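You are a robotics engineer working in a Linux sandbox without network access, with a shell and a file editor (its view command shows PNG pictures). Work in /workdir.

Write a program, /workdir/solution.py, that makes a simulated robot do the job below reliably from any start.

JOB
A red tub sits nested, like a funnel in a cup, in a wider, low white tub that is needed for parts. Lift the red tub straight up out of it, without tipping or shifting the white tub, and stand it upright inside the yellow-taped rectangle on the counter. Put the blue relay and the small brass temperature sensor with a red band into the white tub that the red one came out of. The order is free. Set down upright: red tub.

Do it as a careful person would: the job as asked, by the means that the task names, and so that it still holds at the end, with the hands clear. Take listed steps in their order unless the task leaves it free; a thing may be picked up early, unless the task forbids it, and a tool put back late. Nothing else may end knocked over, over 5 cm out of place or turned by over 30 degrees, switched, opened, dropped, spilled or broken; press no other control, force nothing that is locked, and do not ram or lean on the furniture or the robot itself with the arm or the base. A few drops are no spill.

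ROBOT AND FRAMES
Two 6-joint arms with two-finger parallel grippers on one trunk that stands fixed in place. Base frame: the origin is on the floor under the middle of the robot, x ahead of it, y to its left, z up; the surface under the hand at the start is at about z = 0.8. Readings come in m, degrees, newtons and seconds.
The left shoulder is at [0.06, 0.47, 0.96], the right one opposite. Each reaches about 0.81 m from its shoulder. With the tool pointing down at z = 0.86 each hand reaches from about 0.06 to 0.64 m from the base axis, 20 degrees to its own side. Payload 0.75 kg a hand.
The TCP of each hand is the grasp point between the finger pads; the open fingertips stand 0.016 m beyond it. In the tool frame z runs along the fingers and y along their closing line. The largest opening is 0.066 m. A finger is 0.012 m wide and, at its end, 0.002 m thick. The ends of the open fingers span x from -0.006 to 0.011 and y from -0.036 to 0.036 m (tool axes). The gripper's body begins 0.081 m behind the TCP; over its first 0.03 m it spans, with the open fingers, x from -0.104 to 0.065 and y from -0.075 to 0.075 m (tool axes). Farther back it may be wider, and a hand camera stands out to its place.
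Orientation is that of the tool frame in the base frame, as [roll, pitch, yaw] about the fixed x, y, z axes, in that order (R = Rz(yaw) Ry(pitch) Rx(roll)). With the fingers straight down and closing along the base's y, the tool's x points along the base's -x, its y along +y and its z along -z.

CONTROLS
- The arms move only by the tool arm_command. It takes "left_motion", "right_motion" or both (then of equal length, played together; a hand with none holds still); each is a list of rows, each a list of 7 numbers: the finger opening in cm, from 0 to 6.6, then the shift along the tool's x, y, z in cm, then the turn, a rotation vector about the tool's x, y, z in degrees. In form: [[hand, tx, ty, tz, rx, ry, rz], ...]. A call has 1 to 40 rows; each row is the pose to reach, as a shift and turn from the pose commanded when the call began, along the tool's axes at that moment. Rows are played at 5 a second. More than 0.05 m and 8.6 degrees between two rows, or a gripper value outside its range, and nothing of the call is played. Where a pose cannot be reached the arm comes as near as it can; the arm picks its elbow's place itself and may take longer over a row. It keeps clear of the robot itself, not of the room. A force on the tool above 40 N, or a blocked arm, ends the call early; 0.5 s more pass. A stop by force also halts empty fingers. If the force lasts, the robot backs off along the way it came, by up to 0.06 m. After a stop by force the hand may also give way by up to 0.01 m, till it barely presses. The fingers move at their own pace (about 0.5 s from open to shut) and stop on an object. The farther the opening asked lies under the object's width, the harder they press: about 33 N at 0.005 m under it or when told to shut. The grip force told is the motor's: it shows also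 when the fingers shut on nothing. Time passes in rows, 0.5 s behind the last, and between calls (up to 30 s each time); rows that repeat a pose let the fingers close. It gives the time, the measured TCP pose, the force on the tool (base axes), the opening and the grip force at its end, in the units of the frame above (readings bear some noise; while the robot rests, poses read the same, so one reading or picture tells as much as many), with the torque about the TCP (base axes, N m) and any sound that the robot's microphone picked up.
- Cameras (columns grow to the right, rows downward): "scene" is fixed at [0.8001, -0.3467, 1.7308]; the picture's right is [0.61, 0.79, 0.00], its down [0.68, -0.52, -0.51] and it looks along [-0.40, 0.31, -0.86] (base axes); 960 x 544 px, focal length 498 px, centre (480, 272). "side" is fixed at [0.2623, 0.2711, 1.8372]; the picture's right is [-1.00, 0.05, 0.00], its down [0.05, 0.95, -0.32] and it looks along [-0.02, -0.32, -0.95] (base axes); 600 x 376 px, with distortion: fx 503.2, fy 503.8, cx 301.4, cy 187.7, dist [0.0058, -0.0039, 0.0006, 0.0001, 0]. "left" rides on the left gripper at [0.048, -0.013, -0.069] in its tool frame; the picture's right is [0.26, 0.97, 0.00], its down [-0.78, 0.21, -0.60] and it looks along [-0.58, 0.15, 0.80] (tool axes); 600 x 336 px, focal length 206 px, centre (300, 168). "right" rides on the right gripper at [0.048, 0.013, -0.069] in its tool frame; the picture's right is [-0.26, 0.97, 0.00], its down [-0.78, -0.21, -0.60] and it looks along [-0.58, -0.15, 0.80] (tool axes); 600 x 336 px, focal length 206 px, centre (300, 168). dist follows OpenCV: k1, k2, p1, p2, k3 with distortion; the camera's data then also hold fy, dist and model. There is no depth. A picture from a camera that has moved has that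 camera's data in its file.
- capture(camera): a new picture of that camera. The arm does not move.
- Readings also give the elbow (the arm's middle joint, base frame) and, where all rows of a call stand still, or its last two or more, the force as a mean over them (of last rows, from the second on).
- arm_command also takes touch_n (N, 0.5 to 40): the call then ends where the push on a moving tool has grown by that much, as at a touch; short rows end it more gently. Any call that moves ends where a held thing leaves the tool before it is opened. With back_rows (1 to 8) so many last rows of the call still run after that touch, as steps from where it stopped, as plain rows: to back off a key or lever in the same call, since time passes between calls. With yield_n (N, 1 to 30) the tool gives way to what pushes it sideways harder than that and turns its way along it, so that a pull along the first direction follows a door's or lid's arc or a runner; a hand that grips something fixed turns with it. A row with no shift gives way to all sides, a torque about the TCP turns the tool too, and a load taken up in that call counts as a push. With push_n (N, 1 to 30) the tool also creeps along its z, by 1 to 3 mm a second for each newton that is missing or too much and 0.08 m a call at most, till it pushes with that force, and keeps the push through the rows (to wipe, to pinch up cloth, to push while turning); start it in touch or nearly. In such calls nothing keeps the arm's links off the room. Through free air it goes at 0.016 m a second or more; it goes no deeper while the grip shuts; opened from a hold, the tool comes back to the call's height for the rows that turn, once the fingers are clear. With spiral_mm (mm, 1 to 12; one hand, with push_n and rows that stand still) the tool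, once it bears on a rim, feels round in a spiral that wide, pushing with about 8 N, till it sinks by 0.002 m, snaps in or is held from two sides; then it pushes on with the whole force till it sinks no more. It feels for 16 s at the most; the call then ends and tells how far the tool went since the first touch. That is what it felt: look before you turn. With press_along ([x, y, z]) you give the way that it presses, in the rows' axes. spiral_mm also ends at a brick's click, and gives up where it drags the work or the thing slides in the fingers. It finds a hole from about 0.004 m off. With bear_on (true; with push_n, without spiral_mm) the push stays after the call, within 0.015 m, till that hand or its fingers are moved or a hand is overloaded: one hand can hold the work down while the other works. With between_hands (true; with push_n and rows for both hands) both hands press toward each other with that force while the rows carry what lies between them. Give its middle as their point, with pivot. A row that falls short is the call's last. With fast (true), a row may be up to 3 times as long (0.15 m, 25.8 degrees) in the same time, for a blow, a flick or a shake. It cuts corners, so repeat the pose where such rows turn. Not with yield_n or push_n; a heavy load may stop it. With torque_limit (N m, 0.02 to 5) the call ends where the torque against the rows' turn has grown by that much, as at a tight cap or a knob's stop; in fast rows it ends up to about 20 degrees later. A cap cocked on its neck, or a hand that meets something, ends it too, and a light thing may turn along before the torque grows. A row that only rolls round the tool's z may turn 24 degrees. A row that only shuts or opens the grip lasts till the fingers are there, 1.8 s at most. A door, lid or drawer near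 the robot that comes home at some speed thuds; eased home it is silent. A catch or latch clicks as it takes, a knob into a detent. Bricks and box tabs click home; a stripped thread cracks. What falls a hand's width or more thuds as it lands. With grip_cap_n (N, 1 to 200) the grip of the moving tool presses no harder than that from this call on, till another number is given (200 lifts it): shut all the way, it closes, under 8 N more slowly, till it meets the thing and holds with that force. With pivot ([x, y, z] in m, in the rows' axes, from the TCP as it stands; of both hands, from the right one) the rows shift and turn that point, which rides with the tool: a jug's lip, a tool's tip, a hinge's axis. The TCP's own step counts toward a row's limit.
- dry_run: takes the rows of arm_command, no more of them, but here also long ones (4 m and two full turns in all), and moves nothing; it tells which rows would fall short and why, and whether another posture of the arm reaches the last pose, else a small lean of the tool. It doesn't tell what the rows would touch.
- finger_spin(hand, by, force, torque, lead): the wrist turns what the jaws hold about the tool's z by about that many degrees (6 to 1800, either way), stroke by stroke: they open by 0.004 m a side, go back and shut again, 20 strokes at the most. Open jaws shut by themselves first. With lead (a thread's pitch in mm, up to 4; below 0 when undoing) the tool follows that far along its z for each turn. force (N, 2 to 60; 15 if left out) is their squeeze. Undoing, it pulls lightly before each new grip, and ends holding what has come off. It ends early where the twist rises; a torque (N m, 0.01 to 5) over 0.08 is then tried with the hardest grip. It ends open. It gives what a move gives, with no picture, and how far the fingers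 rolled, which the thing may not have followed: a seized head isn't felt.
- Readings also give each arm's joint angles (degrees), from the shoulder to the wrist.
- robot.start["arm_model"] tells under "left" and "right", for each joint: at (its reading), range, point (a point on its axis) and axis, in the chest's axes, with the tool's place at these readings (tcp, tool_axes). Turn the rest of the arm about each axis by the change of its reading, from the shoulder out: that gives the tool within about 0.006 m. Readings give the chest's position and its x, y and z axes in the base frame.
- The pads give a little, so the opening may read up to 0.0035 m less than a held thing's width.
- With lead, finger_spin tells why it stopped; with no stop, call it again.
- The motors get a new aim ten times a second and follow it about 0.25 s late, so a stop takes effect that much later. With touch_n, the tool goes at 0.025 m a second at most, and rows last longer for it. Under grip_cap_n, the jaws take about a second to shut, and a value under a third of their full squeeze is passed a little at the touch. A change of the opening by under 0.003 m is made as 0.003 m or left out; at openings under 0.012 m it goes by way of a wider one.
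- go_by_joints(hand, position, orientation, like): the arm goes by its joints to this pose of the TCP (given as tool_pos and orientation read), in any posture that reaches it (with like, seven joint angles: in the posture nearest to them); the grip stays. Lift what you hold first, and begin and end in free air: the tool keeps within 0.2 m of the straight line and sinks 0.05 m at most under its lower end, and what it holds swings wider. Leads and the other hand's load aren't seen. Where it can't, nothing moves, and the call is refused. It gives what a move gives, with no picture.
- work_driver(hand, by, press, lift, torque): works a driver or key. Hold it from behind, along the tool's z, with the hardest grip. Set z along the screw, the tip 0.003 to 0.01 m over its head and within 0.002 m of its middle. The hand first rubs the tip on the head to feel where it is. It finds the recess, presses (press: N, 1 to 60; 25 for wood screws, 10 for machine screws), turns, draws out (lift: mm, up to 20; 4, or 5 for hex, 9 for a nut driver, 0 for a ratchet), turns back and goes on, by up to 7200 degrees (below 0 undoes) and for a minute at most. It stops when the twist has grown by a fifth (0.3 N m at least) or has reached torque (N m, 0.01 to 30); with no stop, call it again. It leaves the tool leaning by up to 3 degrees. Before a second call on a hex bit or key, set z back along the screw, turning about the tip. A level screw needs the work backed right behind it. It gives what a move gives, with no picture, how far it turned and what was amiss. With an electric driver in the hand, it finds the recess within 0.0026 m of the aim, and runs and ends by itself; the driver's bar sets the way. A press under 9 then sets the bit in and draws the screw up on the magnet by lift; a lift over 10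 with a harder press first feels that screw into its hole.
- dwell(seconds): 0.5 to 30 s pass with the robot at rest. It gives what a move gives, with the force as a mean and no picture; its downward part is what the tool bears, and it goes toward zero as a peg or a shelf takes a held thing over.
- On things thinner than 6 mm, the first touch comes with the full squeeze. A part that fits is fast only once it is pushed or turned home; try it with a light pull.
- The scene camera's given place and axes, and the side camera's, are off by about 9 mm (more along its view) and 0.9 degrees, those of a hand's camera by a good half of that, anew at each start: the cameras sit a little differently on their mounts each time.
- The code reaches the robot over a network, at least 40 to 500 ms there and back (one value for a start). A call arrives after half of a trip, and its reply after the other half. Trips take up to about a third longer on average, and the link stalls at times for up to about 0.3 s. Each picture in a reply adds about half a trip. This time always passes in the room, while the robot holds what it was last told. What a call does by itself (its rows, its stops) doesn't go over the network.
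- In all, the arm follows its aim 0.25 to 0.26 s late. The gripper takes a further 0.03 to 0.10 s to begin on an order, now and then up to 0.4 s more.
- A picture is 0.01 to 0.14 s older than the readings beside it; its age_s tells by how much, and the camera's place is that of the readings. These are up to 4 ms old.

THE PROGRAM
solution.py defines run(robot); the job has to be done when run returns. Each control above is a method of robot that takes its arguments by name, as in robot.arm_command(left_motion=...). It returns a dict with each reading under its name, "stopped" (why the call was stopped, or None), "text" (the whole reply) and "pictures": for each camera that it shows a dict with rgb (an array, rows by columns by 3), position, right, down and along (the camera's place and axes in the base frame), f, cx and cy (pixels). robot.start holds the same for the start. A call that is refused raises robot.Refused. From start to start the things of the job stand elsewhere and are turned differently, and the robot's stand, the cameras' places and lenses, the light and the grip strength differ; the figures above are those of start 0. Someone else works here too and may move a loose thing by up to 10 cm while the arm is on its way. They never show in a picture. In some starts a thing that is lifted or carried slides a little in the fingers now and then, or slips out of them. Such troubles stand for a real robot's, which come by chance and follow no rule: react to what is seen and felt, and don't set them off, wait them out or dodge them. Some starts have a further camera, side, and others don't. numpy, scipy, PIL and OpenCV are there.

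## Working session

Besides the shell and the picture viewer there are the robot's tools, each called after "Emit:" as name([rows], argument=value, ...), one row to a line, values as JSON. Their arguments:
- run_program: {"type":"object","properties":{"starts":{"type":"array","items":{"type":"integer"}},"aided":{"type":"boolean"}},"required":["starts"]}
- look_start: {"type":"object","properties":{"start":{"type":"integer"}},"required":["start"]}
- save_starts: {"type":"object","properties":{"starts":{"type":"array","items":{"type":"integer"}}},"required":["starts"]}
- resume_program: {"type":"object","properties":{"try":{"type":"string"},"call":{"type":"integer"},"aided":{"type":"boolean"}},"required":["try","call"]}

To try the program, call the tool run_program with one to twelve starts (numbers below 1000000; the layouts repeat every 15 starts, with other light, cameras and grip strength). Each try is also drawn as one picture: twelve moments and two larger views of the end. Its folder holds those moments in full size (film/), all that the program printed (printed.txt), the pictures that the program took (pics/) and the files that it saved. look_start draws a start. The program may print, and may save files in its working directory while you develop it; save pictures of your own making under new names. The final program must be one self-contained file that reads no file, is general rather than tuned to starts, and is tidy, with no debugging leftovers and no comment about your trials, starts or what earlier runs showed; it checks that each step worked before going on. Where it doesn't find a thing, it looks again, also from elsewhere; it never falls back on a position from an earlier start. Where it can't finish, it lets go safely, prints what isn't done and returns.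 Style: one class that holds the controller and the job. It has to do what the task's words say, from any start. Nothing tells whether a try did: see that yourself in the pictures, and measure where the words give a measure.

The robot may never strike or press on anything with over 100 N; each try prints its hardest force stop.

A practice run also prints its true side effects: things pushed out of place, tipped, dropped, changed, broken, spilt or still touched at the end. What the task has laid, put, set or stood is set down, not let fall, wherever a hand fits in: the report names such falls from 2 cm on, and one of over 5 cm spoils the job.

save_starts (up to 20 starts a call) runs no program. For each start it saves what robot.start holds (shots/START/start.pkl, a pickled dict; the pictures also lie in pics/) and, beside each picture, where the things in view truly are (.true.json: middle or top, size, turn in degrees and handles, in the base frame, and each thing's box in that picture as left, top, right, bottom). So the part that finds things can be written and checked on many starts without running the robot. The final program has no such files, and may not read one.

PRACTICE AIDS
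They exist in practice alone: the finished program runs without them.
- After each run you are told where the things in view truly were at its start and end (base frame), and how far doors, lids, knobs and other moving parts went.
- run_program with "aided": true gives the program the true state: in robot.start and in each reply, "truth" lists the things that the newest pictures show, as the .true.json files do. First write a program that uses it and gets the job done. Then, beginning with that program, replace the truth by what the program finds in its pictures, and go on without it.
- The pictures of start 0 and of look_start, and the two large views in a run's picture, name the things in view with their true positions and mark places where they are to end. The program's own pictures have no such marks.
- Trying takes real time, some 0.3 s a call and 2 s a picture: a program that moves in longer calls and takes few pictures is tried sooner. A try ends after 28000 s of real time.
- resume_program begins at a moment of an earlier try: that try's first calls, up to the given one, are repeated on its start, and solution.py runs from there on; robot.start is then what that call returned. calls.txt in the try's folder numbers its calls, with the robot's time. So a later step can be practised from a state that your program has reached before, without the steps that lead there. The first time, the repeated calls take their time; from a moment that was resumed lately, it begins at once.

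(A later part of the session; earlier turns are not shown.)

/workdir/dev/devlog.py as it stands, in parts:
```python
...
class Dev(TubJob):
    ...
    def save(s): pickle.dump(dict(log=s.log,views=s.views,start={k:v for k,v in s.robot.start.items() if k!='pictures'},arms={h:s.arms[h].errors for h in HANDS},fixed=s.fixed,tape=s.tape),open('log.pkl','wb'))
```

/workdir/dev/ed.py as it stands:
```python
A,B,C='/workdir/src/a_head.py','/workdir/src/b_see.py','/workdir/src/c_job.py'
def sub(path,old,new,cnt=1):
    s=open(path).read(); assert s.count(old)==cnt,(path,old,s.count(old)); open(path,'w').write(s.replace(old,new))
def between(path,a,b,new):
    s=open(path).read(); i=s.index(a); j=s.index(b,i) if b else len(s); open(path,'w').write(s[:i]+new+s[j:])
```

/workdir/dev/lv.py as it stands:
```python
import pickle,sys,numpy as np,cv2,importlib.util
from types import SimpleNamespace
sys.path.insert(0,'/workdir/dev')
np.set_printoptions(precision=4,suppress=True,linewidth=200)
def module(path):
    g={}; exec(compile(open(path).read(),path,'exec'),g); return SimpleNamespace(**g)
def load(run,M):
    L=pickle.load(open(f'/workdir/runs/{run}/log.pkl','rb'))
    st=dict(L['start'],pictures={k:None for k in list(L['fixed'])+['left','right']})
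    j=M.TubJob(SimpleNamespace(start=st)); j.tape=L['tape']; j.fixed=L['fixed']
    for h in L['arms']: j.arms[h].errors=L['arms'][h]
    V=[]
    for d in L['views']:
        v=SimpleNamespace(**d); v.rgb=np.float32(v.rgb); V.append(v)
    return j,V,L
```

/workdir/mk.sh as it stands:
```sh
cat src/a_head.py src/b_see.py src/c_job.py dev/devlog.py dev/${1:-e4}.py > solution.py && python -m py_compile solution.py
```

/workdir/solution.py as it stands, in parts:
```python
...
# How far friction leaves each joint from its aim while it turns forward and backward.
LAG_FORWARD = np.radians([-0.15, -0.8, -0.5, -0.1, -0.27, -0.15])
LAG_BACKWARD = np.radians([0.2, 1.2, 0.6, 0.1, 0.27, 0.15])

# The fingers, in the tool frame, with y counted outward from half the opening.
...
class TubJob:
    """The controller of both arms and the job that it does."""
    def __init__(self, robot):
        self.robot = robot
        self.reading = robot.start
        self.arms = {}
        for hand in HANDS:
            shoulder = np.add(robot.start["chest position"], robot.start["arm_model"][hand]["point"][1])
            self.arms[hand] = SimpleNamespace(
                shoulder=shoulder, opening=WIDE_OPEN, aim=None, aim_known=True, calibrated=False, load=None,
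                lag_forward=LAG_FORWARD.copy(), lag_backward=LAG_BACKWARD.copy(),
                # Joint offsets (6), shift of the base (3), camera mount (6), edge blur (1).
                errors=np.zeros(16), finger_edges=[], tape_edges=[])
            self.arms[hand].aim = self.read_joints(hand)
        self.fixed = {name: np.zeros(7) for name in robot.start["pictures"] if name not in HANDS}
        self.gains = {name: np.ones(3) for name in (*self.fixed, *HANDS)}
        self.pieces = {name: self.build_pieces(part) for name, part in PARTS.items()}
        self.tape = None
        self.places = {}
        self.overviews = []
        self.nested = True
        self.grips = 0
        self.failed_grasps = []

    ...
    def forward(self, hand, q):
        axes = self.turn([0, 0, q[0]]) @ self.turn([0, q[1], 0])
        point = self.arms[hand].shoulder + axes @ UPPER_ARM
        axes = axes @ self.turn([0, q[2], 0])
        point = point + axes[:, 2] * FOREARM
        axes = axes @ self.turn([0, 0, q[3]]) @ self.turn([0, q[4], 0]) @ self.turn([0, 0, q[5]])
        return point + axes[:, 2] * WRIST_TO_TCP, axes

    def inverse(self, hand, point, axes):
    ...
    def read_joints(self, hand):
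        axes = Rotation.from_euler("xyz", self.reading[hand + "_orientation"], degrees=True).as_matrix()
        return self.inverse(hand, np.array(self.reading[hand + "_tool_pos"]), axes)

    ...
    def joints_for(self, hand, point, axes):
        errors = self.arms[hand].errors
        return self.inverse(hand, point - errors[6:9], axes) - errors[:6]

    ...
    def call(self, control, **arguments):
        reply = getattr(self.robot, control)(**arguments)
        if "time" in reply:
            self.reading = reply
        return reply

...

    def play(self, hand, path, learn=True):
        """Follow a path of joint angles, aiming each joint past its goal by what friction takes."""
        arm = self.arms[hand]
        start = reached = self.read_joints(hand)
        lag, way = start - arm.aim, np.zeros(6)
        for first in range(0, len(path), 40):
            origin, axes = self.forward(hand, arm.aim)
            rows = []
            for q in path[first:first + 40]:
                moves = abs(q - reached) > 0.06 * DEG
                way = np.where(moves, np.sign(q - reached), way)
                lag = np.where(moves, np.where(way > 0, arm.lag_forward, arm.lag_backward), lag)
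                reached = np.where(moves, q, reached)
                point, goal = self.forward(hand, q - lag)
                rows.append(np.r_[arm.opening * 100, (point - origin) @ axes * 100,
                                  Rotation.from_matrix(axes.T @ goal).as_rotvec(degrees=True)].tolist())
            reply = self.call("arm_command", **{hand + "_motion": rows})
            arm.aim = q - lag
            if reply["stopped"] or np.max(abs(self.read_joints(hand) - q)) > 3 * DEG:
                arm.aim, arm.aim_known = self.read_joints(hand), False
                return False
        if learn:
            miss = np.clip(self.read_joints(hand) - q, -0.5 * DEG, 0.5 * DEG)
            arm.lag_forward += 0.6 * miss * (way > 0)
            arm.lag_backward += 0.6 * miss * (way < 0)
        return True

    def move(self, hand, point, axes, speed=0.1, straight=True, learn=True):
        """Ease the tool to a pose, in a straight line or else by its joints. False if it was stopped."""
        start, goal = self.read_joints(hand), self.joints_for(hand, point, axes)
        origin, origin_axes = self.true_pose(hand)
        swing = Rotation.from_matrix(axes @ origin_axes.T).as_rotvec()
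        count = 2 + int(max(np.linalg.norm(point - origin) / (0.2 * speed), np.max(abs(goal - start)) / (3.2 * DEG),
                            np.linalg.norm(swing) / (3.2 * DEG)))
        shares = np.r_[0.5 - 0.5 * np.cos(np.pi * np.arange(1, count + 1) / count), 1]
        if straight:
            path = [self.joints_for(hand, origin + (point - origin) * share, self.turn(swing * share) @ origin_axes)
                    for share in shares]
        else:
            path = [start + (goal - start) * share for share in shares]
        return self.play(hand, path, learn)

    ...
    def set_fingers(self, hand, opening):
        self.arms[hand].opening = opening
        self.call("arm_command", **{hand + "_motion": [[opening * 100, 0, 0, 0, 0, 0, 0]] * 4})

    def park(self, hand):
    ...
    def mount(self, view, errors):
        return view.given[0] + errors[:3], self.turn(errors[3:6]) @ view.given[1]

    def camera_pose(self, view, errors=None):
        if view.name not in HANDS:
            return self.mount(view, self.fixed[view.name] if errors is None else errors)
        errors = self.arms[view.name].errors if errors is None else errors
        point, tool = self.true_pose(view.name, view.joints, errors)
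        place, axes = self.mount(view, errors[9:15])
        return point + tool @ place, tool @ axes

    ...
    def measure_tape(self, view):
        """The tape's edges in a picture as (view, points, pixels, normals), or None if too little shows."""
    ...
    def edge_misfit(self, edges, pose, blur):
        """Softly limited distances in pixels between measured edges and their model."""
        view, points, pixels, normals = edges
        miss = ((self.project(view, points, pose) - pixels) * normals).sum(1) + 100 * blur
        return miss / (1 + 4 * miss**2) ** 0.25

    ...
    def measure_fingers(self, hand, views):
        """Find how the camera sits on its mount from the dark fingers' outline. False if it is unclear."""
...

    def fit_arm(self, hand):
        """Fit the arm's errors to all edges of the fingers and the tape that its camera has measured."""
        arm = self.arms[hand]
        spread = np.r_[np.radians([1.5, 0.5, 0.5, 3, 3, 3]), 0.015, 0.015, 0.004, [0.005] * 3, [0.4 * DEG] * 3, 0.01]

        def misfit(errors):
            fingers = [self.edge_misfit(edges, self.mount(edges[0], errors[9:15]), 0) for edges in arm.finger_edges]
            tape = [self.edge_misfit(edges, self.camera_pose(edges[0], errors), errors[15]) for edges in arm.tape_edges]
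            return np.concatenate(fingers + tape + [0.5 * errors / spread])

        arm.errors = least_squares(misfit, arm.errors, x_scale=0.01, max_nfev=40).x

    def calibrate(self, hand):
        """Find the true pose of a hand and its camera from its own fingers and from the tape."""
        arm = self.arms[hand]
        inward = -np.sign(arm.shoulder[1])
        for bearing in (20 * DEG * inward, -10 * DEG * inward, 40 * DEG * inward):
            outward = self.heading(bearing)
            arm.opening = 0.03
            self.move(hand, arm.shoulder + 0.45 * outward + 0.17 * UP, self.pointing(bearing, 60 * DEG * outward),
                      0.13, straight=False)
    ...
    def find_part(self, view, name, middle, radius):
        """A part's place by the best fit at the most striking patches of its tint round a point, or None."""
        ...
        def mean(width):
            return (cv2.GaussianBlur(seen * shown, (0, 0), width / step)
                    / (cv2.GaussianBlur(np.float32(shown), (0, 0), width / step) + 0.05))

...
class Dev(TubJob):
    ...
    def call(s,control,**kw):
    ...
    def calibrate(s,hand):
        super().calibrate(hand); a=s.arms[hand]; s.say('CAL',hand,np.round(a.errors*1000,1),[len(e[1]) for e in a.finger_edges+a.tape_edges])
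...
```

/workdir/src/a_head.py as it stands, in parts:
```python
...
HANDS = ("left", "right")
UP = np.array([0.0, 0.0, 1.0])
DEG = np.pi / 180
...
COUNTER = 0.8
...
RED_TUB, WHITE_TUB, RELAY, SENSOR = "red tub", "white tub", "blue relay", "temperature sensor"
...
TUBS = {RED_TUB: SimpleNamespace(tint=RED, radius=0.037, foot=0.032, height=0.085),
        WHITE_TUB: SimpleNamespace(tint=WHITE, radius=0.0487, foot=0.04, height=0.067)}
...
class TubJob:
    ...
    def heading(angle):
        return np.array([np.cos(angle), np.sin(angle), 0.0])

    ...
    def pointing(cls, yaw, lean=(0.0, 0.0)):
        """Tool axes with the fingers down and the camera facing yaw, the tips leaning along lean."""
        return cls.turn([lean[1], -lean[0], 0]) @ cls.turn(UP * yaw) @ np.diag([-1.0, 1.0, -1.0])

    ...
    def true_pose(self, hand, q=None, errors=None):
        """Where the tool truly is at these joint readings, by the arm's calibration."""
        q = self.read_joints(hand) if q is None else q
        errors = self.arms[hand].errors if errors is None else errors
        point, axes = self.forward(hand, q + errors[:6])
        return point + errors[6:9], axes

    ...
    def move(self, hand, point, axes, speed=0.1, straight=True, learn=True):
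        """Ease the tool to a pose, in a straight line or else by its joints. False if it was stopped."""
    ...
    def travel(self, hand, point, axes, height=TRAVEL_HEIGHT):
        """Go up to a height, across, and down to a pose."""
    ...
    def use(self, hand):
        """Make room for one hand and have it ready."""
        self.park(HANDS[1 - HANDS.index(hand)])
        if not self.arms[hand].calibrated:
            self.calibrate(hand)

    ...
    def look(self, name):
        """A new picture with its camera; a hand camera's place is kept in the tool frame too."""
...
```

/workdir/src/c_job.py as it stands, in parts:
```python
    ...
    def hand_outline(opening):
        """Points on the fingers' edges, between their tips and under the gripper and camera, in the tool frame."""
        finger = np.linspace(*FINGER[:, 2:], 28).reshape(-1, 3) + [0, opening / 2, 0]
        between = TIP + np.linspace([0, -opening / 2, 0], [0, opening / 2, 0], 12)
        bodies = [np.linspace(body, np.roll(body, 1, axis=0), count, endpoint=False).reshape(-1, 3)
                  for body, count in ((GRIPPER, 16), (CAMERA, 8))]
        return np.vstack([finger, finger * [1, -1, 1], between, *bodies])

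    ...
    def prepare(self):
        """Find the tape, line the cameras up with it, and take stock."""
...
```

```bash
cd /workdir && cat > dev/e10.py <<'E'
def run(robot):
    j=Dev(robot)
    try:
        j.prepare()
        for hand in HANDS:
            j.use(hand); a=j.arms[hand]; a.opening=.037; out=[]
            for r,lean,yaw in ((.3,0,0),(.4,0,0),(.47,0,0),(.52,0,0),(.555,0,0),(.555,16,0),(.6,16,0),(.6,16,80)):
                best=None
                for b in np.arange(10,75,2)*DEG*-np.sign(a.shoulder[1]):
                    p=np.r_[a.shoulder[:2],COUNTER]+r*j.heading(b)
                    d=min(np.linalg.norm(p[:2]-at[:2])-(.06 if n in TUBS else 0) for n,at in j.places.items())
                    if .24<p[0]<j.places[WHITE_TUB][0]+.03 and -.45<p[1]<.3 and (best is None or d>best[0]): best=(d,p,b)
                if best is None or best[0]<.05: continue
                d,p,b=best; R=j.pointing(b+yaw*DEG,lean*DEG*j.heading(b)); low=(j.hand_outline(.037)@R.T)[:,2].min()
                j.travel(hand,p+UP*(.03-low),R); j.move(hand,p+UP*(-.008-low),R,.02,learn=False)
                q,R=j.true_pose(hand); out.append(f"r{r} l{lean} y{yaw}: {1000*((q+j.hand_outline(.037)@R.T)[:,2].min()-COUNTER):+.1f} F{j.reading[hand+'_contact_force'][2]}")
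                j.look(hand)
            print(hand,np.round(a.errors*1000,1),'\n',' | '.join(out))
    except Exception: print(traceback.format_exc())
    finally: j.save()
E
sh mk.sh e10
```

```text
(no output)
```

Emit:
run_program(starts=[24,29,22], aided=true)

```text
start 24: the program ran to its end; ended at 150 s after 53 calls; force stops 0; side effects: none; picture: runs/018_start24/film.png
truly, at the start (base frame, m): tub of nuts middle [0.45, -0.1, 0.846], turned -90.0 degrees; packing area top [0.595, -0.26, 0.8], turned -90.0 degrees; relay middle [0.342, 0.099, 0.813], turned 7.0 degrees; plastic tub middle [0.45, -0.1, 0.833], turned -90.0 degrees; temperature sensor middle [0.501, 0.032, 0.809], turned -175.0 degrees; relay middle [0.645, -0.093, 0.813], turned -70.0 degrees; control module M 52 middle [0.585, 0.05, 0.813], turned -84.0 degrees; goods-in pad middle [0.595, -0.47, 0.804], turned 180.0 degrees; cable lug middle [0.572, 0.229, 0.815], turned 172.0 degrees; cable lug middle [0.568, 0.239, 0.807], turned 96.0 degrees; cable lug middle [0.56, 0.254, 0.811], turned -95.0 degrees; cable lug middle [0.561, 0.26, 0.808], turned -27.0 degrees; cable lug middle [0.579, 0.236, 0.807], turned 95.0 degrees; weighing tub middle [0.74, -0.2, 0.843], turned -90.0 degrees; cable lug middle [0.566, 0.252, 0.804], turned -139.0 degrees; cable lug middle [0.589, 0.229, 0.811], turned 127.0 degrees
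truly, at the end (base frame, m): tub of nuts middle [0.45, -0.1, 0.846], turned -90.0 degrees; packing area top [0.595, -0.26, 0.8], turned -90.0 degrees; relay middle [0.342, 0.099, 0.813], turned 7.0 degrees; plastic tub middle [0.45, -0.1, 0.833], turned -90.0 degrees; temperature sensor middle [0.501, 0.032, 0.809], turned -175.0 degrees; control module M 52 middle [0.585, 0.05, 0.813], turned -84.0 degrees; goods-in pad middle [0.595, -0.47, 0.804], turned 180.0 degrees; relay middle [0.645, -0.093, 0.813], turned -70.0 degrees; parcel scale tare button middle [0.549, -0.74, 0.819], slid to -0.0 (shut 0.0, open 0.002)
truly, parts that move: right catch turns from 0 (shut) to 110 (open) degrees: 110 at the start, 110 to 110 on the way, 110 at the end; organiser lid turns from 0 (shut) to 140 (open) degrees: 147 at the start, 147 to 147 on the way, 147 at the end; left catch turns from 0 (shut) to 110 (open) degrees: 0 at the start, 0 to 0 on the way, 0 at the end; right catch turns from 0 (shut) to 110 (open) degrees: 0 at the start, 0 to 0 on the way, 0 at the end; left catch turns from 0 (shut) to 110 (open) degrees: 110 at the start, 110 to 110 on the way, 110 at the end; organiser lid turns from 0 (shut) to 140 (open) degrees: -0 at the start, -0 to -0 on the way, -0 at the end; right catch turns from 0 (shut) to 110 (open) degrees: 0 at the start, 0 to 0 on the way, 0 at the end; parcel scale tare button slides from 0 (shut) to 2 (open) mm: -0 at the start, -0 to -0 on the way, -0 at the end
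Traceback (most recent call last):
  File "solution.py", line 1219, in run
    j.travel(hand,p+UP*(.03-low),R); j.move(hand,p+UP*(-.008-low),R,.02,learn=False)
    ~~~~~~~~^^^^^^^^^^^^^^^^^^^^^^^
  File "solution.py", line 264, in travel
    self.rise(hand, height)
    ~~~~~~~~~^^^^^^^^^^^^^^
  File "solution.py", line 259, in rise
    self.go(hand, point, self.within_reach(hand, point, axes), speed)
    ~~~~~~~^^^^^^^^^^^^^^^^^^^^^^^^^^^^^^^^^^^^^^^^^^^^^^^^^^^^^^^^^^
  File "solution.py", line 244, in go
    arrived = self.move(hand, point, axes, speed, straight)
  File "solution.py", line 1173, in move
    r=super().move(hand,point,axes,*a,**k); p,R=s.true_pose(hand)
  File "solution.py", line 240, in move
    return self.play(hand, path, learn)
           ~~~~~~~~~^^^^^^^^^^^^^^^^^^^
  File "solution.py", line 216, in play
    reply = self.call("arm_command", **{hand + "_motion": rows})
  File "solution.py", line 1160, in call
    try: r=super().call(control,**kw)
           ~~~~~~~~~~~~^^^^^^^^^^^^^^
  File "solution.py", line 179, in call
    reply = getattr(self.robot, control)(**arguments)
Refused: row 1 steps farther than a row can; nothing moved

start 29: the program ran to its end; ended at 328 s after 111 calls; force stops 0; side effects: none; picture: runs/018_start29/film.png
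truly, at the start (base frame, m): tub of nuts middle [0.5, -0.15, 0.846], turned -90.0 degrees; packing area top [0.645, -0.31, 0.8], turned -90.0 degrees; relay middle [0.42, -0.094, 0.813], turned -87.0 degrees; plastic tub middle [0.5, -0.15, 0.833], turned -90.0 degrees; temperature sensor middle [0.539, 0.026, 0.809], turned -51.0 degrees; relay middle [0.695, -0.143, 0.813], turned -70.0 degrees; control module M 52 middle [0.635, 0.0, 0.813], turned -84.0 degrees; cable lug middle [0.611, 0.21, 0.808], turned -27.0 degrees; cable lug middle [0.61, 0.204, 0.811], turned -95.0 degrees; cable lug middle [0.618, 0.189, 0.807], turned 96.0 degrees; cable lug middle [0.622, 0.179, 0.815], turned 172.0 degrees; cable lug middle [0.629, 0.186, 0.807], turned 95.0 degrees; cable lug middle [0.625, 0.233, 0.812], turned 69.0 degrees; goods-in pad middle [0.645, -0.52, 0.804], turned 180.0 degrees; cable lug middle [0.639, 0.179, 0.811], turned 127.0 degrees
truly, at the end (base frame, m): tub of nuts middle [0.5, -0.15, 0.846], turned -90.0 degrees; packing area top [0.645, -0.31, 0.8], turned -90.0 degrees; relay middle [0.42, -0.094, 0.813], turned -87.0 degrees; plastic tub middle [0.5, -0.15, 0.833], turned -90.0 degrees; temperature sensor middle [0.539, 0.026, 0.809], turned -51.0 degrees; right catch middle [0.324, 0.564, 0.83], turned to 110.0 degrees (shut 0.0, open 110.0); open organiser middle [0.41, 0.638, 0.821], turned -90.0 degrees; organiser lid middle [0.552, 0.637, 0.884], turned to 147.0 degrees (shut 0.0, open 140.0); cable lug middle [0.611, 0.21, 0.808], turned -27.0 degrees; cable lug middle [0.61, 0.204, 0.811], turned -95.0 degrees; cable lug middle [0.618, 0.189, 0.807], turned 96.0 degrees; left catch middle [0.627, 0.491, 0.844], turned to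 0.0 degrees (shut 0.0, open 110.0); cable lug middle [0.622, 0.179, 0.815], turned 172.0 degrees; cable lug middle [0.629, 0.186, 0.807], turned 95.0 degrees; cable lug middle [0.625, 0.233, 0.812], turned 69.0 degrees; control module M 52 middle [0.635, 0.0, 0.813], turned -84.0 degrees
truly, parts that move: right catch turns from 0 (shut) to 110 (open) degrees: 110 at the start, 110 to 110 on the way, 110 at the end; organiser lid turns from 0 (shut) to 140 (open) degrees: 147 at the start, 147 to 147 on the way, 147 at the end; left catch turns from 0 (shut) to 110 (open) degrees: 0 at the start, 0 to 0 on the way, 0 at the end; right catch turns from 0 (shut) to 110 (open) degrees: 0 at the start, 0 to 0 on the way, 0 at the end; right catch turns from 0 (shut) to 110 (open) degrees: 0 at the start, 0 to 110 on the way, 110 at the end; organiser lid turns from 0 (shut) to 140 (open) degrees: 147 at the start, 147 to 147 on the way, 147 at the end; organiser lid turns from 0 (shut) to 140 (open) degrees: -0 at the start, -0 to -0 on the way, -0 at the end; mailer tuck flap turns from -17 (shut) to 90 (open) degrees: 0.5 at the start, 0.5 to 0.5 on the way, 0.5 at the end
left [-26.9  -8.5   5.4  52.9  -0.  -54.3  -9.6   2.    0.7  -1.6   5.4  11.5   0.2   4.4  14.7   8.6] 
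 r0.3 l0 y0: -8.1 F6.6 | r0.4 l0 y0: +3.3 F32.8 | r0.47 l0 y0: +3.9 F25.6 | r0.52 l0 y0: +4.8 F20.4 | r0.555 l0 y0: -3.6 F8.8 | r0.555 l16 y0: -5.3 F6.9 | r0.6 l16 y0: -7.8 F6.2 | r0.6 l16 y80: -7.9 F4.4
right [ 21.8   7.8 -10.3 -83.1  22.3  33.2 -12.1   3.7  -0.    1.6   7.8  -2.9  -3.4   5.1  -0.8   4.4] 
 r0.3 l0 y0: -0.5 F24.4 | r0.4 l0 y0: -0.9 F22.0 | r0.47 l0 y0: -8.5 F4.6 | r0.52 l0 y0: -3.4 F9.9 | r0.555 l0 y0: -6.7 F7.0 | r0.555 l16 y0: -9.4 F4.6 | r0.6 l16 y0: -8.7 F5.4 | r0.6 l16 y80: -7.1 F4.4

start 22: the program ran to its end; ended at 299 s after 111 calls; force stops 0; side effects: none; picture: runs/018_start22/film.png
truly, at the start (base frame, m): tub of nuts middle [0.4, -0.1, 0.846], turned -90.0 degrees; packing area top [0.545, -0.26, 0.8], turned -90.0 degrees; relay middle [0.388, 0.052, 0.813], turned -129.0 degrees; plastic tub middle [0.4, -0.1, 0.833], turned -90.0 degrees; temperature sensor middle [0.398, 0.123, 0.809], turned 62.0 degrees; relay middle [0.595, -0.093, 0.813], turned -70.0 degrees; control module M 52 middle [0.535, 0.05, 0.813], turned -84.0 degrees; cable lug middle [0.522, 0.229, 0.815], turned 172.0 degrees; weighing tub middle [0.69, -0.2, 0.843], turned -90.0 degrees; cable lug middle [0.518, 0.239, 0.807], turned 96.0 degrees; cable lug middle [0.51, 0.254, 0.811], turned -95.0 degrees; cable lug middle [0.512, 0.26, 0.808], turned -27.0 degrees; cable lug middle [0.529, 0.236, 0.807], turned 95.0 degrees; goods-in pad middle [0.545, -0.47, 0.804], turned 180.0 degrees; cable lug middle [0.539, 0.229, 0.811], turned 127.0 degrees; cable lug middle [0.516, 0.252, 0.804], turned -139.0 degrees
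truly, at the end (base frame, m): tub of nuts middle [0.4, -0.1, 0.846], turned -90.0 degrees; packing area top [0.545, -0.26, 0.8], turned -90.0 degrees; relay middle [0.388, 0.052, 0.813], turned -129.0 degrees; plastic tub middle [0.4, -0.1, 0.833], turned -90.0 degrees; temperature sensor middle [0.398, 0.123, 0.809], turned 62.0 degrees; right catch middle [0.225, 0.614, 0.83], turned to 110.0 degrees (shut 0.0, open 110.0); control module M 52 middle [0.535, 0.05, 0.813], turned -84.0 degrees; cable lug middle [0.518, 0.239, 0.807], turned 96.0 degrees; cable lug middle [0.512, 0.26, 0.808], turned -27.0 degrees; cable lug middle [0.51, 0.254, 0.811], turned -95.0 degrees; cable lug middle [0.522, 0.229, 0.815], turned 172.0 degrees; cable lug middle [0.529, 0.236, 0.807], turned 95.0 degrees; cable lug middle [0.516, 0.252, 0.804], turned -139.0 degrees; cable lug middle [0.539, 0.229, 0.811], turned 127.0 degrees; open organiser middle [0.31, 0.688, 0.821], turned -90.0 degrees; cable lug middle [0.525, 0.283, 0.812], turned 69.0 degrees
truly, parts that move: right catch turns from 0 (shut) to 110 (open) degrees: 110 at the start, 110 to 110 on the way, 110 at the end; organiser lid turns from 0 (shut) to 140 (open) degrees: 147 at the start, 147 to 147 on the way, 147 at the end; right catch turns from 0 (shut) to 110 (open) degrees: 0 at the start, 0 to 0 on the way, 0 at the end; organiser lid turns from 0 (shut) to 140 (open) degrees: -0 at the start, -0 to -0 on the way, -0 at the end; right catch turns from 0 (shut) to 110 (open) degrees: 0 at the start, 0 to 110 on the way, 110 at the end; mailer tab turns from 0 (shut) to 150 (open) degrees: 0 at the start, 0 to 0 on the way, 0 at the end; mailer tuck flap turns from -17 (shut) to 90 (open) degrees: 0.5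 at the start, 0.5 to 0.5 on the way, 0.5 at the end; organiser lid turns from 0 (shut) to 140 (open) degrees: -0 at the start, -0 to 147 on the way, 147 at the end
left [  9.4  -3.5  -7.7 -29.6 -11.  -57.1   0.9  -3.1  -2.8  -1.   -6.1   0.7 -11.    6.6   3.    6.5] 
 r0.3 l0 y0: -0.5 F29.2 | r0.4 l0 y0: -0.2 F25.6 | r0.47 l0 y0: +0.6 F20.5 | r0.52 l0 y0: +0.5 F18.4 | r0.555 l0 y0: +0.8 F17.6 | r0.555 l16 y0: +1.6 F20.2 | r0.6 l16 y0: +1.7 F15.3 | r0.6 l16 y80: +1.3 F16.9
right [-27.1   2.5  -5.8  87.6 -20.7 -56.3  -2.  -10.3   0.6 -13.8   1.    3.1  -2.8   4.7  -2.7   7. ] 
 r0.3 l0 y0: +0.4 F35.7 | r0.4 l0 y0: +0.1 F21.7 | r0.47 l0 y0: -1.5 F14.3 | r0.52 l0 y0: -1.9 F18.3 | r0.555 l0 y0: -2.0 F13.6 | r0.555 l16 y0: -1.2 F13.2 | r0.6 l16 y0: -1.6 F11.7 | r0.6 l16 y80: -1.9 F8.3
```

```bash
cd /workdir && tail -32 runs/018_start24/dev.txt | cut -c1-190; grep CAL runs/018_start24/dev.txt
```

```text
[13 38s]   move left [ 0.3405 -0.0032  1.    ] len 104 miss [-0.2 -2.2  0.9] [-0.1 -0.4 -0.2] gap 0.0661 F [-4.3, 7.9, 0.0] True
[15 43s]   move left [0.4328 0.0654 1.02  ] len 119 miss [-0.6 -3.2 -9.4] [ 0.3  0.7 -0.1] gap 0.0661 F [23.1, -25.8, 8.1] True
[17 50s]   move left [ 0.3069 -0.0216  0.97  ] len 158 miss [-0.  -1.2  2.8] [ 0.1 -0.3  0. ] gap 0.0661 F [-10.1, 21.7, -5.2] True
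[18 50s] CAL left [  0.8 -11.8  -2.2  24.6  -6.3 -92.7  -6.5   3.3  -0.8  -4.9   2.4   2.4   5.7   7.4  11.4   3.4] [78, 69, 137, 128, 145, 90]
[19 57s]   move left [0.3028 0.2936 0.96  ] len 316 miss [-0.8 -1.5  2.1] [-0.6 -0.2  0.3] gap 0.037 F [12.4, -9.6, 2.6] True
[20 60s]   move left [0.3028 0.2936 0.846 ] len 116 miss [ 0.7 -2.5  5.2] [-1.  -0.4 -0. ] gap 0.037 F [2.8, -1.3, 7.4] True
[21 64s]   move left [0.3028 0.2936 0.808 ] len 43 miss [ 0.9 -1.5 11.4] [-0.7 -0.7 -0.2] gap 0.037 F [-8.5, 5.9, 31.5] True
[23 68s]   move left [0.3037 0.2921 0.96  ] len 141 miss [-0.5  1.5 -1.9] [ 0.2 -0.1 -0.3] gap 0.037 F [-0.4, -0.1, -10.5] True
[24 71s]   move left [0.4196 0.2946 0.96  ] len 116 miss [-0.4  0.3 -1.1] [-0.5  0.1  0.1] gap 0.037 F [-15.0, 7.7, -4.9] True
[25 75s]   move left [0.4196 0.2946 0.846 ] len 113 miss [ 0.4 -0.5  1. ] [-0.5  0.   0.4] gap 0.037 F [3.9, -0.8, 7.1] True
[26 78s]   move left [0.4196 0.2946 0.808 ] len 39 miss [ 0.4 -0.4 12.3] [-0.2 -0.2  0.4] gap 0.037 F [-7.3, 3.2, 27.1] True
[28 82s]   move left [0.42   0.2942 0.96  ] len 140 miss [ 0.3  0.9 -4. ] [ 0.4  0.5 -0.2] gap 0.037 F [-0.4, -0.3, -9.5] True
[29 85s]   move left [0.4751 0.2492 0.96  ] len 72 miss [-0.8  1.8 -0.6] [-0.1  0.2  0.3] gap 0.037 F [-17.2, 8.9, -5.3] True
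[30 89s]   move left [0.4751 0.2492 0.846 ] len 113 miss [-1.9 -1.5 -0.7] [-0.1  0.3 -0.3] gap 0.037 F [5.6, -0.9, 6.2] True
[31 92s]   move left [0.4751 0.2492 0.808 ] len 37 miss [ 0.2 -1.9 13.3] [-0.3 -0.2  0.1] gap 0.0367 F [-0.1, -0.8, 27.7] True
[33 96s]   move left [0.4753 0.2474 0.96  ] len 139 miss [ 1.6  1.1 -3.4] [ 0.3  0.1 -0.1] gap 0.037 F [-0.5, 0.0, -9.6] True
[34 100s]   move left [ 0.2549 -0.0122  0.96  ] len 342 miss [ 0.4  0.3 -0.9] [ 0.4 -0.3  0.4] gap 0.037 F [-10.9, 25.0, -5.3] True
[35 104s]   move left [ 0.2549 -0.0122  0.846 ] len 113 miss [ 0.3 -1.3  1.8] [ 0.4 -0.2 -0.3] gap 0.037 F [0.4, -2.3, 5.8] True
[36 107s]   move left [ 0.2549 -0.0122  0.808 ] len 40 miss [ 0.1 -1.7 14.1] [-0.7 -0.6  0.3] gap 0.037 F [2.9, -6.4, 23.1] True
[38 112s]   move left [ 0.255  -0.0139  0.96  ] len 138 miss [-0.6 -1.5  3.1] [-0.3  0.2  0.2] gap 0.037 F [-2.4, 6.8, -8.4] True
[39 114s]   move left [ 0.2499 -0.0516  0.96  ] len 37 miss [-0.5 -0.6 -0.1] [-0.1 -0.1  0.1] gap 0.037 F [-10.4, 28.9, -7.9] True
[40 118s]   move left [ 0.2499 -0.0516  0.846 ] len 114 miss [ 0.2 -0.3  0.2] [-0.1 -0.2 -0.1] gap 0.037 F [0.9, -2.3, 6.0] True
[41 121s]   move left [ 0.2499 -0.0516  0.808 ] len 38 miss [ 0.8 -1.1 14.4] [-0.3 -0.3  0.1] gap 0.037 F [2.7, -6.6, 23.9] True
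[43 125s]   move left [ 0.2507 -0.0528  0.96  ] len 138 miss [-0.6 -0.7 -1.3] [ 0.4  0.3 -0.1] gap 0.037 F [2.4, -7.9, -4.1] True
[44 128s]   move left [ 0.2499 -0.0516  0.96  ] len 2 miss [-0.7  0.3  0.1] [-0.  -0.2 -0.2] gap 0.037 F [9.9, -25.5, 2.6] True
[45 132s]   move left [ 0.2499 -0.0516  0.8473] len 113 miss [-0.  -0.7  1.6] [-0.3 -0.  -0. ] gap 0.037 F [1.0, -5.1, 5.8] True
[46 135s]   move left [ 0.2499 -0.0516  0.8093] len 40 miss [ 4.   0.2 14.5] [-0.1 -0.9  0.5] gap 0.037 F [-1.1, 1.2, 22.9] True
[48 139s]   move left [ 0.2539 -0.0514  0.96  ] len 136 miss [-0.2 -0.5 -3.1] [0.2 0.1 0.1] gap 0.037 F [0.3, 1.0, -9.4] True
[49 142s]   move left [ 0.2455 -0.1007  0.96  ] len 50 miss [ 0.4  0.2 -2.8] [ 0.2 -0.2  0.1] gap 0.037 F [-10.4, 31.1, -6.7] True
[50 145s]   move left [ 0.2455 -0.1007  0.8473] len 110 miss [-0.1 -0.3  0.7] [ 0.1  0.  -0.5] gap 0.037 F [1.0, -5.4, 5.0] True
[51 149s]   move left [ 0.2455 -0.1007  0.8093] len 39 miss [ 2.9 -0.3 15. ] [-0.2 -0.8  0.3] gap 0.0367 F [-0.5, -2.7, 22.8] True
[52 149s] REFUSED arm_command row 1 steps farther than a row can; nothing moved
[18 50s] CAL left [  0.8 -11.8  -2.2  24.6  -6.3 -92.7  -6.5   3.3  -0.8  -4.9   2.4   2.4   5.7   7.4  11.4   3.4] [78, 69, 137, 128, 145, 90]
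```

```bash
cd /workdir/dev && cat > t12.py <<'E'
from lv import *
import glob,os
M=module('/workdir/solution.py'); UP=M.UP; Z={'left':[],'right':[]}; E={'left':[],'right':[]}
for d in sorted(glob.glob('/workdir/runs/01[23678]_*')):
    L=pickle.load(open(d+'/log.pkl','rb')); st=dict(L['start'],pictures={}); j=M.TubJob(SimpleNamespace(start=st)); s=d[-11:]
    for h in Z:
        e=j.arms[h].errors=L['arms'][h]
        if not e.any(): s+=' '*24; continue
        z=[]
        for r in (.35,.45,.55):
            b=-np.sign(j.arms[h].shoulder[1])*.75; p=np.r_[j.arms[h].shoulder[:2],.82]+r*j.heading(b)
            z.append((p-j.forward(h,j.joints_for(h,p,j.pointing(b)))[0])[2]*1000)
        Z[h].append(z); E[h].append(e); s+=f' {h[0]} '+' '.join(f'{x:+6.1f}' for x in z)+' '
    print(s)
for h in Z: print(h,np.mean(Z[h],0),np.std(Z[h],0)); print(np.round(np.mean(E[h],0)*1000,1)); print(np.round(np.std(E[h],0)*1000,1))
L=pickle.load(open('/workdir/runs/018_start24/log.pkl','rb'))
for c,kw,r in L['log'][-3:]: print(c,[np.round(v[-1],2) for v in kw.values() if isinstance(v,list)],r['left_joint angles'])
E
python t12.py
```

```text
/012_start1 l   +3.1   +4.9   +6.7  r   -1.3   -2.0   -2.7 
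012_start11                         r   +0.3   +0.3   +0.4 
012_start13 l   -3.7   -3.3   -3.0  r   -0.7   -1.0   -1.4 
/012_start3 l   +2.3   +2.8   +3.4  r   -0.3   -0.3   -0.4 
/012_start5 l   -1.7   -1.7   -1.7  r   -0.4   -0.7   -1.0 
/012_start9 l   +1.5   +1.9   +2.2  r   +0.2   -0.2   -0.6 
013_start10                         r   -0.5   -0.7   -0.8 
013_start12 l   +1.1   +2.5   +4.0  r   -0.0   -0.3   -0.5 
013_start18 l   +1.8   +2.5   +3.1  r   +0.1   +0.0   -0.1 
/013_start2 l   +1.3   +2.1   +2.8  r   -0.5   -1.0   -1.5 
013_start20 l   +0.6   +1.6   +2.7  r   +0.5   +0.5   +0.6 
/013_start4 l   -1.7   -0.4   +0.9  r   -0.7   -0.9   -1.1 
/013_start7 l   +0.1   +0.1   +0.1  r   +0.3   +0.1   -0.1 
/013_start8 l   +0.9   +1.8   +2.8  r   -1.9   -2.5   -3.1 
16_start111                         r   +0.5   +0.1   -0.2 
016_start12 l   +1.6   +3.1   +4.6  r   +0.3   -0.2   -0.8 
016_start18 l   +1.6   +3.0   +4.3  r   -0.5   -0.4   -0.3 
017_start21                         r   -0.3   -0.6   -0.9 
017_start22 l   +0.8   +1.1   +1.4  r   -0.3   -0.2   -0.2 
017_start23 l   +1.4   +1.8   +2.3  r   -1.4   -1.8   -2.1 
017_start24 l   +3.9   +4.6   +5.4  r   +0.1   -0.3   -0.7 
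017_start25                         r   +0.3   -0.1   -0.5 
017_start29 l   +1.2   +2.0   +2.8  r   -1.8   -2.0   -2.2 
017_start30 l   +1.1   +2.2   +3.4  r   +0.2   -0.1   -0.5 
017_start31 l   +2.0   +3.3   +4.7  r   -2.0   -2.5   -3.0 
018_start22 l   -0.1   +0.5   +1.1  r   +0.5   +0.3   +0.1 
018_start24 l   +3.8   +5.1   +6.3                         
018_start29 l   +2.5   +3.1   +3.6  r   -1.0   -1.5   -2.1 
left [1.0995 1.9393 2.7822] [1.6916 1.9299 2.2524]
[  3.3  -7.2  -4.2  10.7   7.9 -26.5  -9.4  -2.5  -2.3  -2.1   0.2   3.    2.    5.5   8.5   5.7]
[32.7  3.9  4.7 36.5 20.  42.3 24.9 19.8  2.2  4.3  3.2  6.1  6.6  5.7  7.2  2. ]
right [-0.3783 -0.6652 -0.9567] [0.7477 0.8435 0.9778]
[ 3.4  4.5 -6.3 -8.5  3.7  3.6 -3.7  0.2  0.1 -3.4  1.2  0.3 -2.1  1.8 -0.   5.4]
[34.1  2.2  4.9 57.7 24.9 48.1 12.1 19.4  1.1  4.8  3.5  3.8  4.4  4.9  6.2  1.3]
arm_command [array([ 3.7 ,  3.34,  0.05, 11.01, -0.01,  0.39, -0.53])] [71.5, 48.2, 0.0, 57.7, 1.7, 59.4, -6.5]
arm_command [array([ 3.7 ,  1.1 ,  0.35,  3.68, -1.03,  0.03, -0.15])] [71.5, 49.6, 0.0, 59.7, 0.6, 55.3, -5.3]Traceback (most recent call last):
  File "/workdir/dev/t12.py", line 17, in <module>
    for c,kw,r in L['log'][-3:]: print(c,[np.round(v[-1],2) for v in kw.values() if isinstance(v,list)],r['left_joint angles'])
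                                                                                                        ~^^^^^^^^^^^^^^^^^^^^^
KeyError: 'left_joint angles'
```

```bash
cd /workdir/dev && cat > t13.py <<'E'
import pickle,glob,numpy as np
for d in sorted(glob.glob('/workdir/runs/01[23678]_*')):
    L=pickle.load(open(d+'/log.pkl','rb')); S=[]
    for i,(c,kw,r) in enumerate(L['log']):
        if c!='arm_command': continue
        a=np.array(list(kw.values())[0])[:,1:]; s=np.diff(np.vstack([np.zeros(6),a]),axis=0)
        S.append((np.linalg.norm(s[:,:3],axis=1).max(),np.linalg.norm(s[:,3:],axis=1).max(),i+1,np.linalg.norm(s[:,:3],axis=1).argmax()))
    S=np.array(S); print(d[-11:],np.round(np.sort(S[:,0])[-4:],1),np.round(np.sort(S[:,1])[-3:],1),S[S[:,0].argmax(),2:])
    if d.endswith('018_start24'): print(np.round(S[:,0],1))
E
python t13.py
```

```text
/012_start1 [3.5 3.6 3.7 4.1] [4.7 4.7 4.9] [100.   9.]
012_start11 [3.5 3.5 3.6 3.7] [4.6 4.7 4.7] [54.  5.]
012_start13 [3.9 4.  4.  4. ] [4.7 4.7 4.7] [93.  9.]
/012_start3 [3.6 3.7 3.7 4.1] [4.6 4.7 4.7] [150.   7.]
/012_start5 [3.5 3.6 3.6 3.6] [4.9 4.9 5.3] [39.  6.]
/012_start9 [3.6 3.8 3.9 3.9] [4.9 4.9 4.9] [108.   2.]
013_start10 [3.4 3.6 3.6 3.8] [4.5 4.6 4.7] [149.   7.]
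013_start12 [3.8 3.9 3.9 4.3] [4.7 4.7 4.7] [90.  9.]
013_start18 [3.7 3.7 3.9 4. ] [4.7 4.8 5. ] [191.   4.]
/013_start2 [3.7 3.7 3.7 3.9] [4.7 4.7 4.8] [91.  7.]
013_start20 [3.6 3.9 3.9 4. ] [4.7 5.  5.3] [57.  7.]
/013_start4 [3.8 3.8 3.9 3.9] [4.8 4.8 4.9] [105.   9.]
/013_start7 [3.9 4.  4.  4.1] [4.7 4.7 4.8] [219.   7.]
/013_start8 [3.5 3.6 3.8 4. ] [4.6 4.6 4.8] [68.  5.]
16_start111 [3.6 3.6 3.6 3.6] [4.7 4.8 4.8] [106.   7.]
016_start12 [3.6 3.7 3.8 3.9] [4.5 4.7 4.7] [145.   7.]
016_start18 [3.7 3.7 3.9 4.1] [4.8 4.8 4.9] [173.   9.]
017_start21 [3.3 3.3 3.5 3.6] [4.7 4.8 4.9] [143.   4.]
017_start22 [4.  4.  4.1 4.1] [4.8 4.8 4.8] [144.  10.]
017_start23 [3.6 3.6 3.7 3.8] [4.6 4.7 4.7] [187.   7.]
017_start24 [3.8 3.8 4.  4.4] [4.8 4.9 4.9] [116.   1.]
017_start25 [3.4 3.5 3.5 3.7] [4.6 4.7 4.7] [146.   7.]
017_start29 [3.4 3.6 3.8 4.3] [4.9 4.9 5. ] [99.  0.]
017_start30 [3.5 3.9 3.9 4. ] [4.7 4.8 5.2] [99.  8.]
017_start31 [3.5 3.6 3.8 4. ] [4.7 4.8 4.8] [115.  10.]
018_start22 [4.  4.  4.  4.1] [4.5 4.7 4.8] [58.  0.]
018_start24 [3.9 4.1 4.2 4.4] [3.6 4.2 4.5] [48.  0.]
[3.2 2.9 1.8 0.  2.1 2.3 1.4 2.3 2.1 1.6 0.6 2.4 2.  1.6 0.6 3.1 1.6 1.6
 0.5 3.9 3.7 1.6 0.6 4.2 1.8 1.6 0.5 3.4 0.3 2.5 0.6 4.4 2.7 4.1 0.6]
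018_start29 [3.7 3.7 3.7 4.1] [4.6 4.7 4.8] [59. 11.]
```

```bash
cd /workdir && cp solution.py /tmp/old.py && cat > /tmp/p.py <<'E'
import sys; sys.path.insert(0,'/workdir/dev')
from ed import *
between(A,'    def play(self','    def move(self','''    def play(self, hand, path, learn=True):
        """Follow a path of joint angles, aiming each joint past its goal by what friction takes."""
        arm = self.arms[hand]
        reached = self.read_joints(hand)
        lag, way, aims = reached - arm.aim, np.zeros(6), [arm.aim]
        for q in path:
            moves = abs(q - reached) > 0.06 * DEG
            way = np.where(moves, np.sign(q - reached), way)
            lag = np.where(moves, np.where(way > 0, *arm.lags), lag)
            reached = np.where(moves, q, reached)
            step = np.linalg.norm(self.forward(hand, q - lag)[0] - self.forward(hand, aims[-1])[0])
            aims.extend(np.linspace(aims[-1], q - lag, 2 + int(step / LONGEST_ROW))[1:])
        for first in range(1, len(aims), MOST_ROWS):
            origin, axes = self.forward(hand, arm.aim)
            batch = aims[first:first + MOST_ROWS]
            rows = [np.r_[arm.opening * 100, (point - origin) @ axes * 100,
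                          Rotation.from_matrix(axes.T @ goal).as_rotvec(degrees=True)].tolist()
                    for point, goal in (self.forward(hand, aim) for aim in batch)]
            reply = self.call("arm_command", **{hand + "_motion": rows})
            arm.aim = batch[-1]
            if reply["stopped"] or np.max(abs(self.read_joints(hand) - arm.aim)) > 4 * DEG:
                arm.aim, arm.aim_known = self.read_joints(hand), False
                return False
        if learn:
            miss = np.clip(self.read_joints(hand) - path[-1], -0.5 * DEG, 0.5 * DEG)
            arm.lags = np.clip(arm.lags + 0.6 * miss * [way > 0, way < 0], LAGS - LAG_RANGE, LAGS + LAG_RANGE)
        return True

''')
sub(A,'''LAG_FORWARD = np.radians([-0.15, -0.8, -0.5, -0.1, -0.27, -0.15])
LAG_BACKWARD = np.radians([0.2, 1.2, 0.6, 0.1, 0.27, 0.15])
''','''LAGS = np.radians([[-0.15, -0.8, -0.5, -0.1, -0.27, -0.15], [0.2, 1.2, 0.6, 0.1, 0.27, 0.15]])
LAG_RANGE = 0.8 * DEG
LONGEST_ROW, MOST_ROWS = 0.047, 40
''')
sub(A,'''                lag_forward=LAG_FORWARD.copy(), lag_backward=LAG_BACKWARD.copy(),
''','')
sub(A,'calibrated=False, load=None,','calibrated=False, load=None, lags=LAGS,')
sub(A,'''        self.arms[hand].opening = opening
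        self.call("arm_command", **{hand + "_motion": [[opening * 100, 0, 0, 0, 0, 0, 0]] * 4})
''','''        arm = self.arms[hand]
        arm.opening = opening
        for _ in range(2):
            if not self.call("arm_command", **{hand + "_motion": [[opening * 100, 0, 0, 0, 0, 0, 0]] * 4})["stopped"]:
                break
            arm.aim, arm.aim_known = self.read_joints(hand), False
''')
between(A,'    def fit_arm(self','    def calibrate(self','''    def fit_arm(self, hand):
        """Fit the arm's errors to all edges of the fingers and the tape that its camera has measured.

        A far view hardly tells height from tilt, so the tool's height is kept close to its reading.
        """
        arm = self.arms[hand]
        spread = np.r_[np.radians([1.5, 0.5, 0.5, 3, 3, 3]), 0.015, 0.015, 0.004, [0.005] * 3, [0.4 * DEG] * 3, 0.01]
        low = [self.inverse(hand, np.r_[arm.shoulder[:2] + [reach, 0], COUNTER], self.pointing(0.0))
               for reach in (0.35, 0.55)]

        def misfit(errors):
            fingers = [self.edge_misfit(edges, self.mount(edges[0], errors[9:15]), 0) for edges in arm.finger_edges]
            tape = [self.edge_misfit(edges, self.camera_pose(edges[0], errors), errors[15]) for edges in arm.tape_edges]
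            heights = np.array([self.true_pose(hand, q, errors)[0][2] - COUNTER for q in low])
            return np.concatenate(fingers + tape + [heights / 0.0008, 0.5 * errors / spread])

        arm.errors = least_squares(misfit, arm.errors, x_scale=0.01, max_nfev=40).x

''')
E
python /tmp/p.py && sh mk.sh e4 && cd dev && cat > t14.py <<'E'
# recalibrate from logged views with the old and the new fit; compare heights and the agreement of views
from lv import *
import glob,os
Ms=[module('/tmp/old.py'),module('/workdir/solution.py')]; R=[[],[]]
for d in sorted(glob.glob('/workdir/runs/01[267]_*')):
    s=d[-11:]
    for k,M in enumerate(Ms):
        j,V,L=load(os.path.basename(d),M)
        if not L['arms']['left'].any(): break
        P={}
        for h in M.HANDS:
            W=[v for v in V if v.name==h]; i=[n for n,v in enumerate(W) if abs(v.gap-.03)<.002][0]; W=W[i:]
            a=j.arms[h]; a.errors=np.zeros(16); j.measure_fingers(h,W[:2])
            for v in W[2:6]:
                v.pose=j.camera_pose(v); e=j.measure_tape(v)
                if e is not None: a.tape_edges.append(e); j.fit_arm(h)
            p=np.r_[a.shoulder[:2]+[.55,0],.82]; z=(p-j.forward(h,j.joints_for(h,p,j.pointing(0)))[0])[2]*1000
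            s+=f' {h[0]}{z:+.1f}'; P[h]=[]
            for v in W[6:]:
                t=[x for x in v.truth if x['name']=='temperature sensor']
                if v.load or not t or M.SENSOR not in v.places or t[0]['centre'][2]>.811 or len(P[h])>1: continue
                v.pose=j.camera_pose(v)
                if np.linalg.norm(j.true_pose(h,v.joints)[0][:2]-t[0]['centre'][:2])>.06: continue
                pl=j.find_part(v,M.SENSOR,v.places[M.SENSOR][:3],.04)
                if pl is not None: P[h].append((pl[:2]-t[0]['centre'][:2])*1000)
        if min(map(len,P.values()))==2:
            r=[np.linalg.norm(x) for x in (P['left'][0]-P['left'][1],P['right'][0]-P['right'][1],P['left'][1]-P['right'][1])]; R[k].append(r); s+=' '+str(np.round(r,1))+' ||'
    print(s,flush=True)
print(np.mean(R[0],0),np.mean(R[1],0))
E
time python t14.py
```

```text
/012_start1 l+6.9 r-2.6 [2.6 2.  5.2] || l+1.8 r-2.2 [1.3 2.2 5.5] ||
012_start11
012_start13 l-3.0 r-1.4 [0.7 1.1 1.2] || l-1.2 r-0.9 [1.9 0.8 1.7] ||
/012_start3 l+3.4 r-0.4 [3.4 0.7 2.2] || l+1.1 r-0.4 [2.9 0.9 1.3] ||
/012_start5 l-1.7 r-1.0 [1.6 0.7 1.8] || l-0.9 r-1.3 [1.9 1.1 2.7] ||
/012_start9 l+2.2 r-0.6 [3.7 0.9 3.6] || l+0.5 r-0.5 [2.9 0.6 2.6] ||
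16_start111
016_start12 l+4.2 r-1.0 [2.5 1.7 0.8] || l+1.2 r-0.6 [4.9 1.7 1.6] ||
016_start18 l+10.4 r-0.3 l+6.9 r-0.3
017_start21
017_start22 l+1.5 r-0.3 [1.1 1.7 2.2] || l+0.2 r-1.0 [0.8 1.8 2.5] ||
017_start23 l+2.3 r-2.1 [1.3 2.7 3.6] || l+0.5 r-1.7 [0.8 2.6 3.9] ||
017_start24 l+5.3 r-0.7 [3.7 0.6 3.9] || l+0.9 r-0.5 [1.5 0.7 1.9] ||
017_start25
017_start29 l+2.9 r-2.2 [3.7 0.5 2.9] || l+0.4 r-1.6 [4.5 0.5 1.8] ||
017_start30 l+3.4 r-0.4 [4.2 0.6 4. ] || l+1.2 r-0.2 [3.4 0.6 4.2] ||
017_start31 l+4.8 r-3.0 [1.1 2.3 3.7] || l+1.2 r-2.2 [1.5 2.4 3.9] ||
[2.4728 1.2893 2.938 ] [2.3633 1.3239 2.8077]
real	2m28.473s
user	2m32.953s
sys	0m8.032s
```

```bash
cd /workdir && sed -i 's|heights / 0.0008|heights / 0.0004|' src/a_head.py && sh mk.sh e4 && echo ok
```

```text
ok
```

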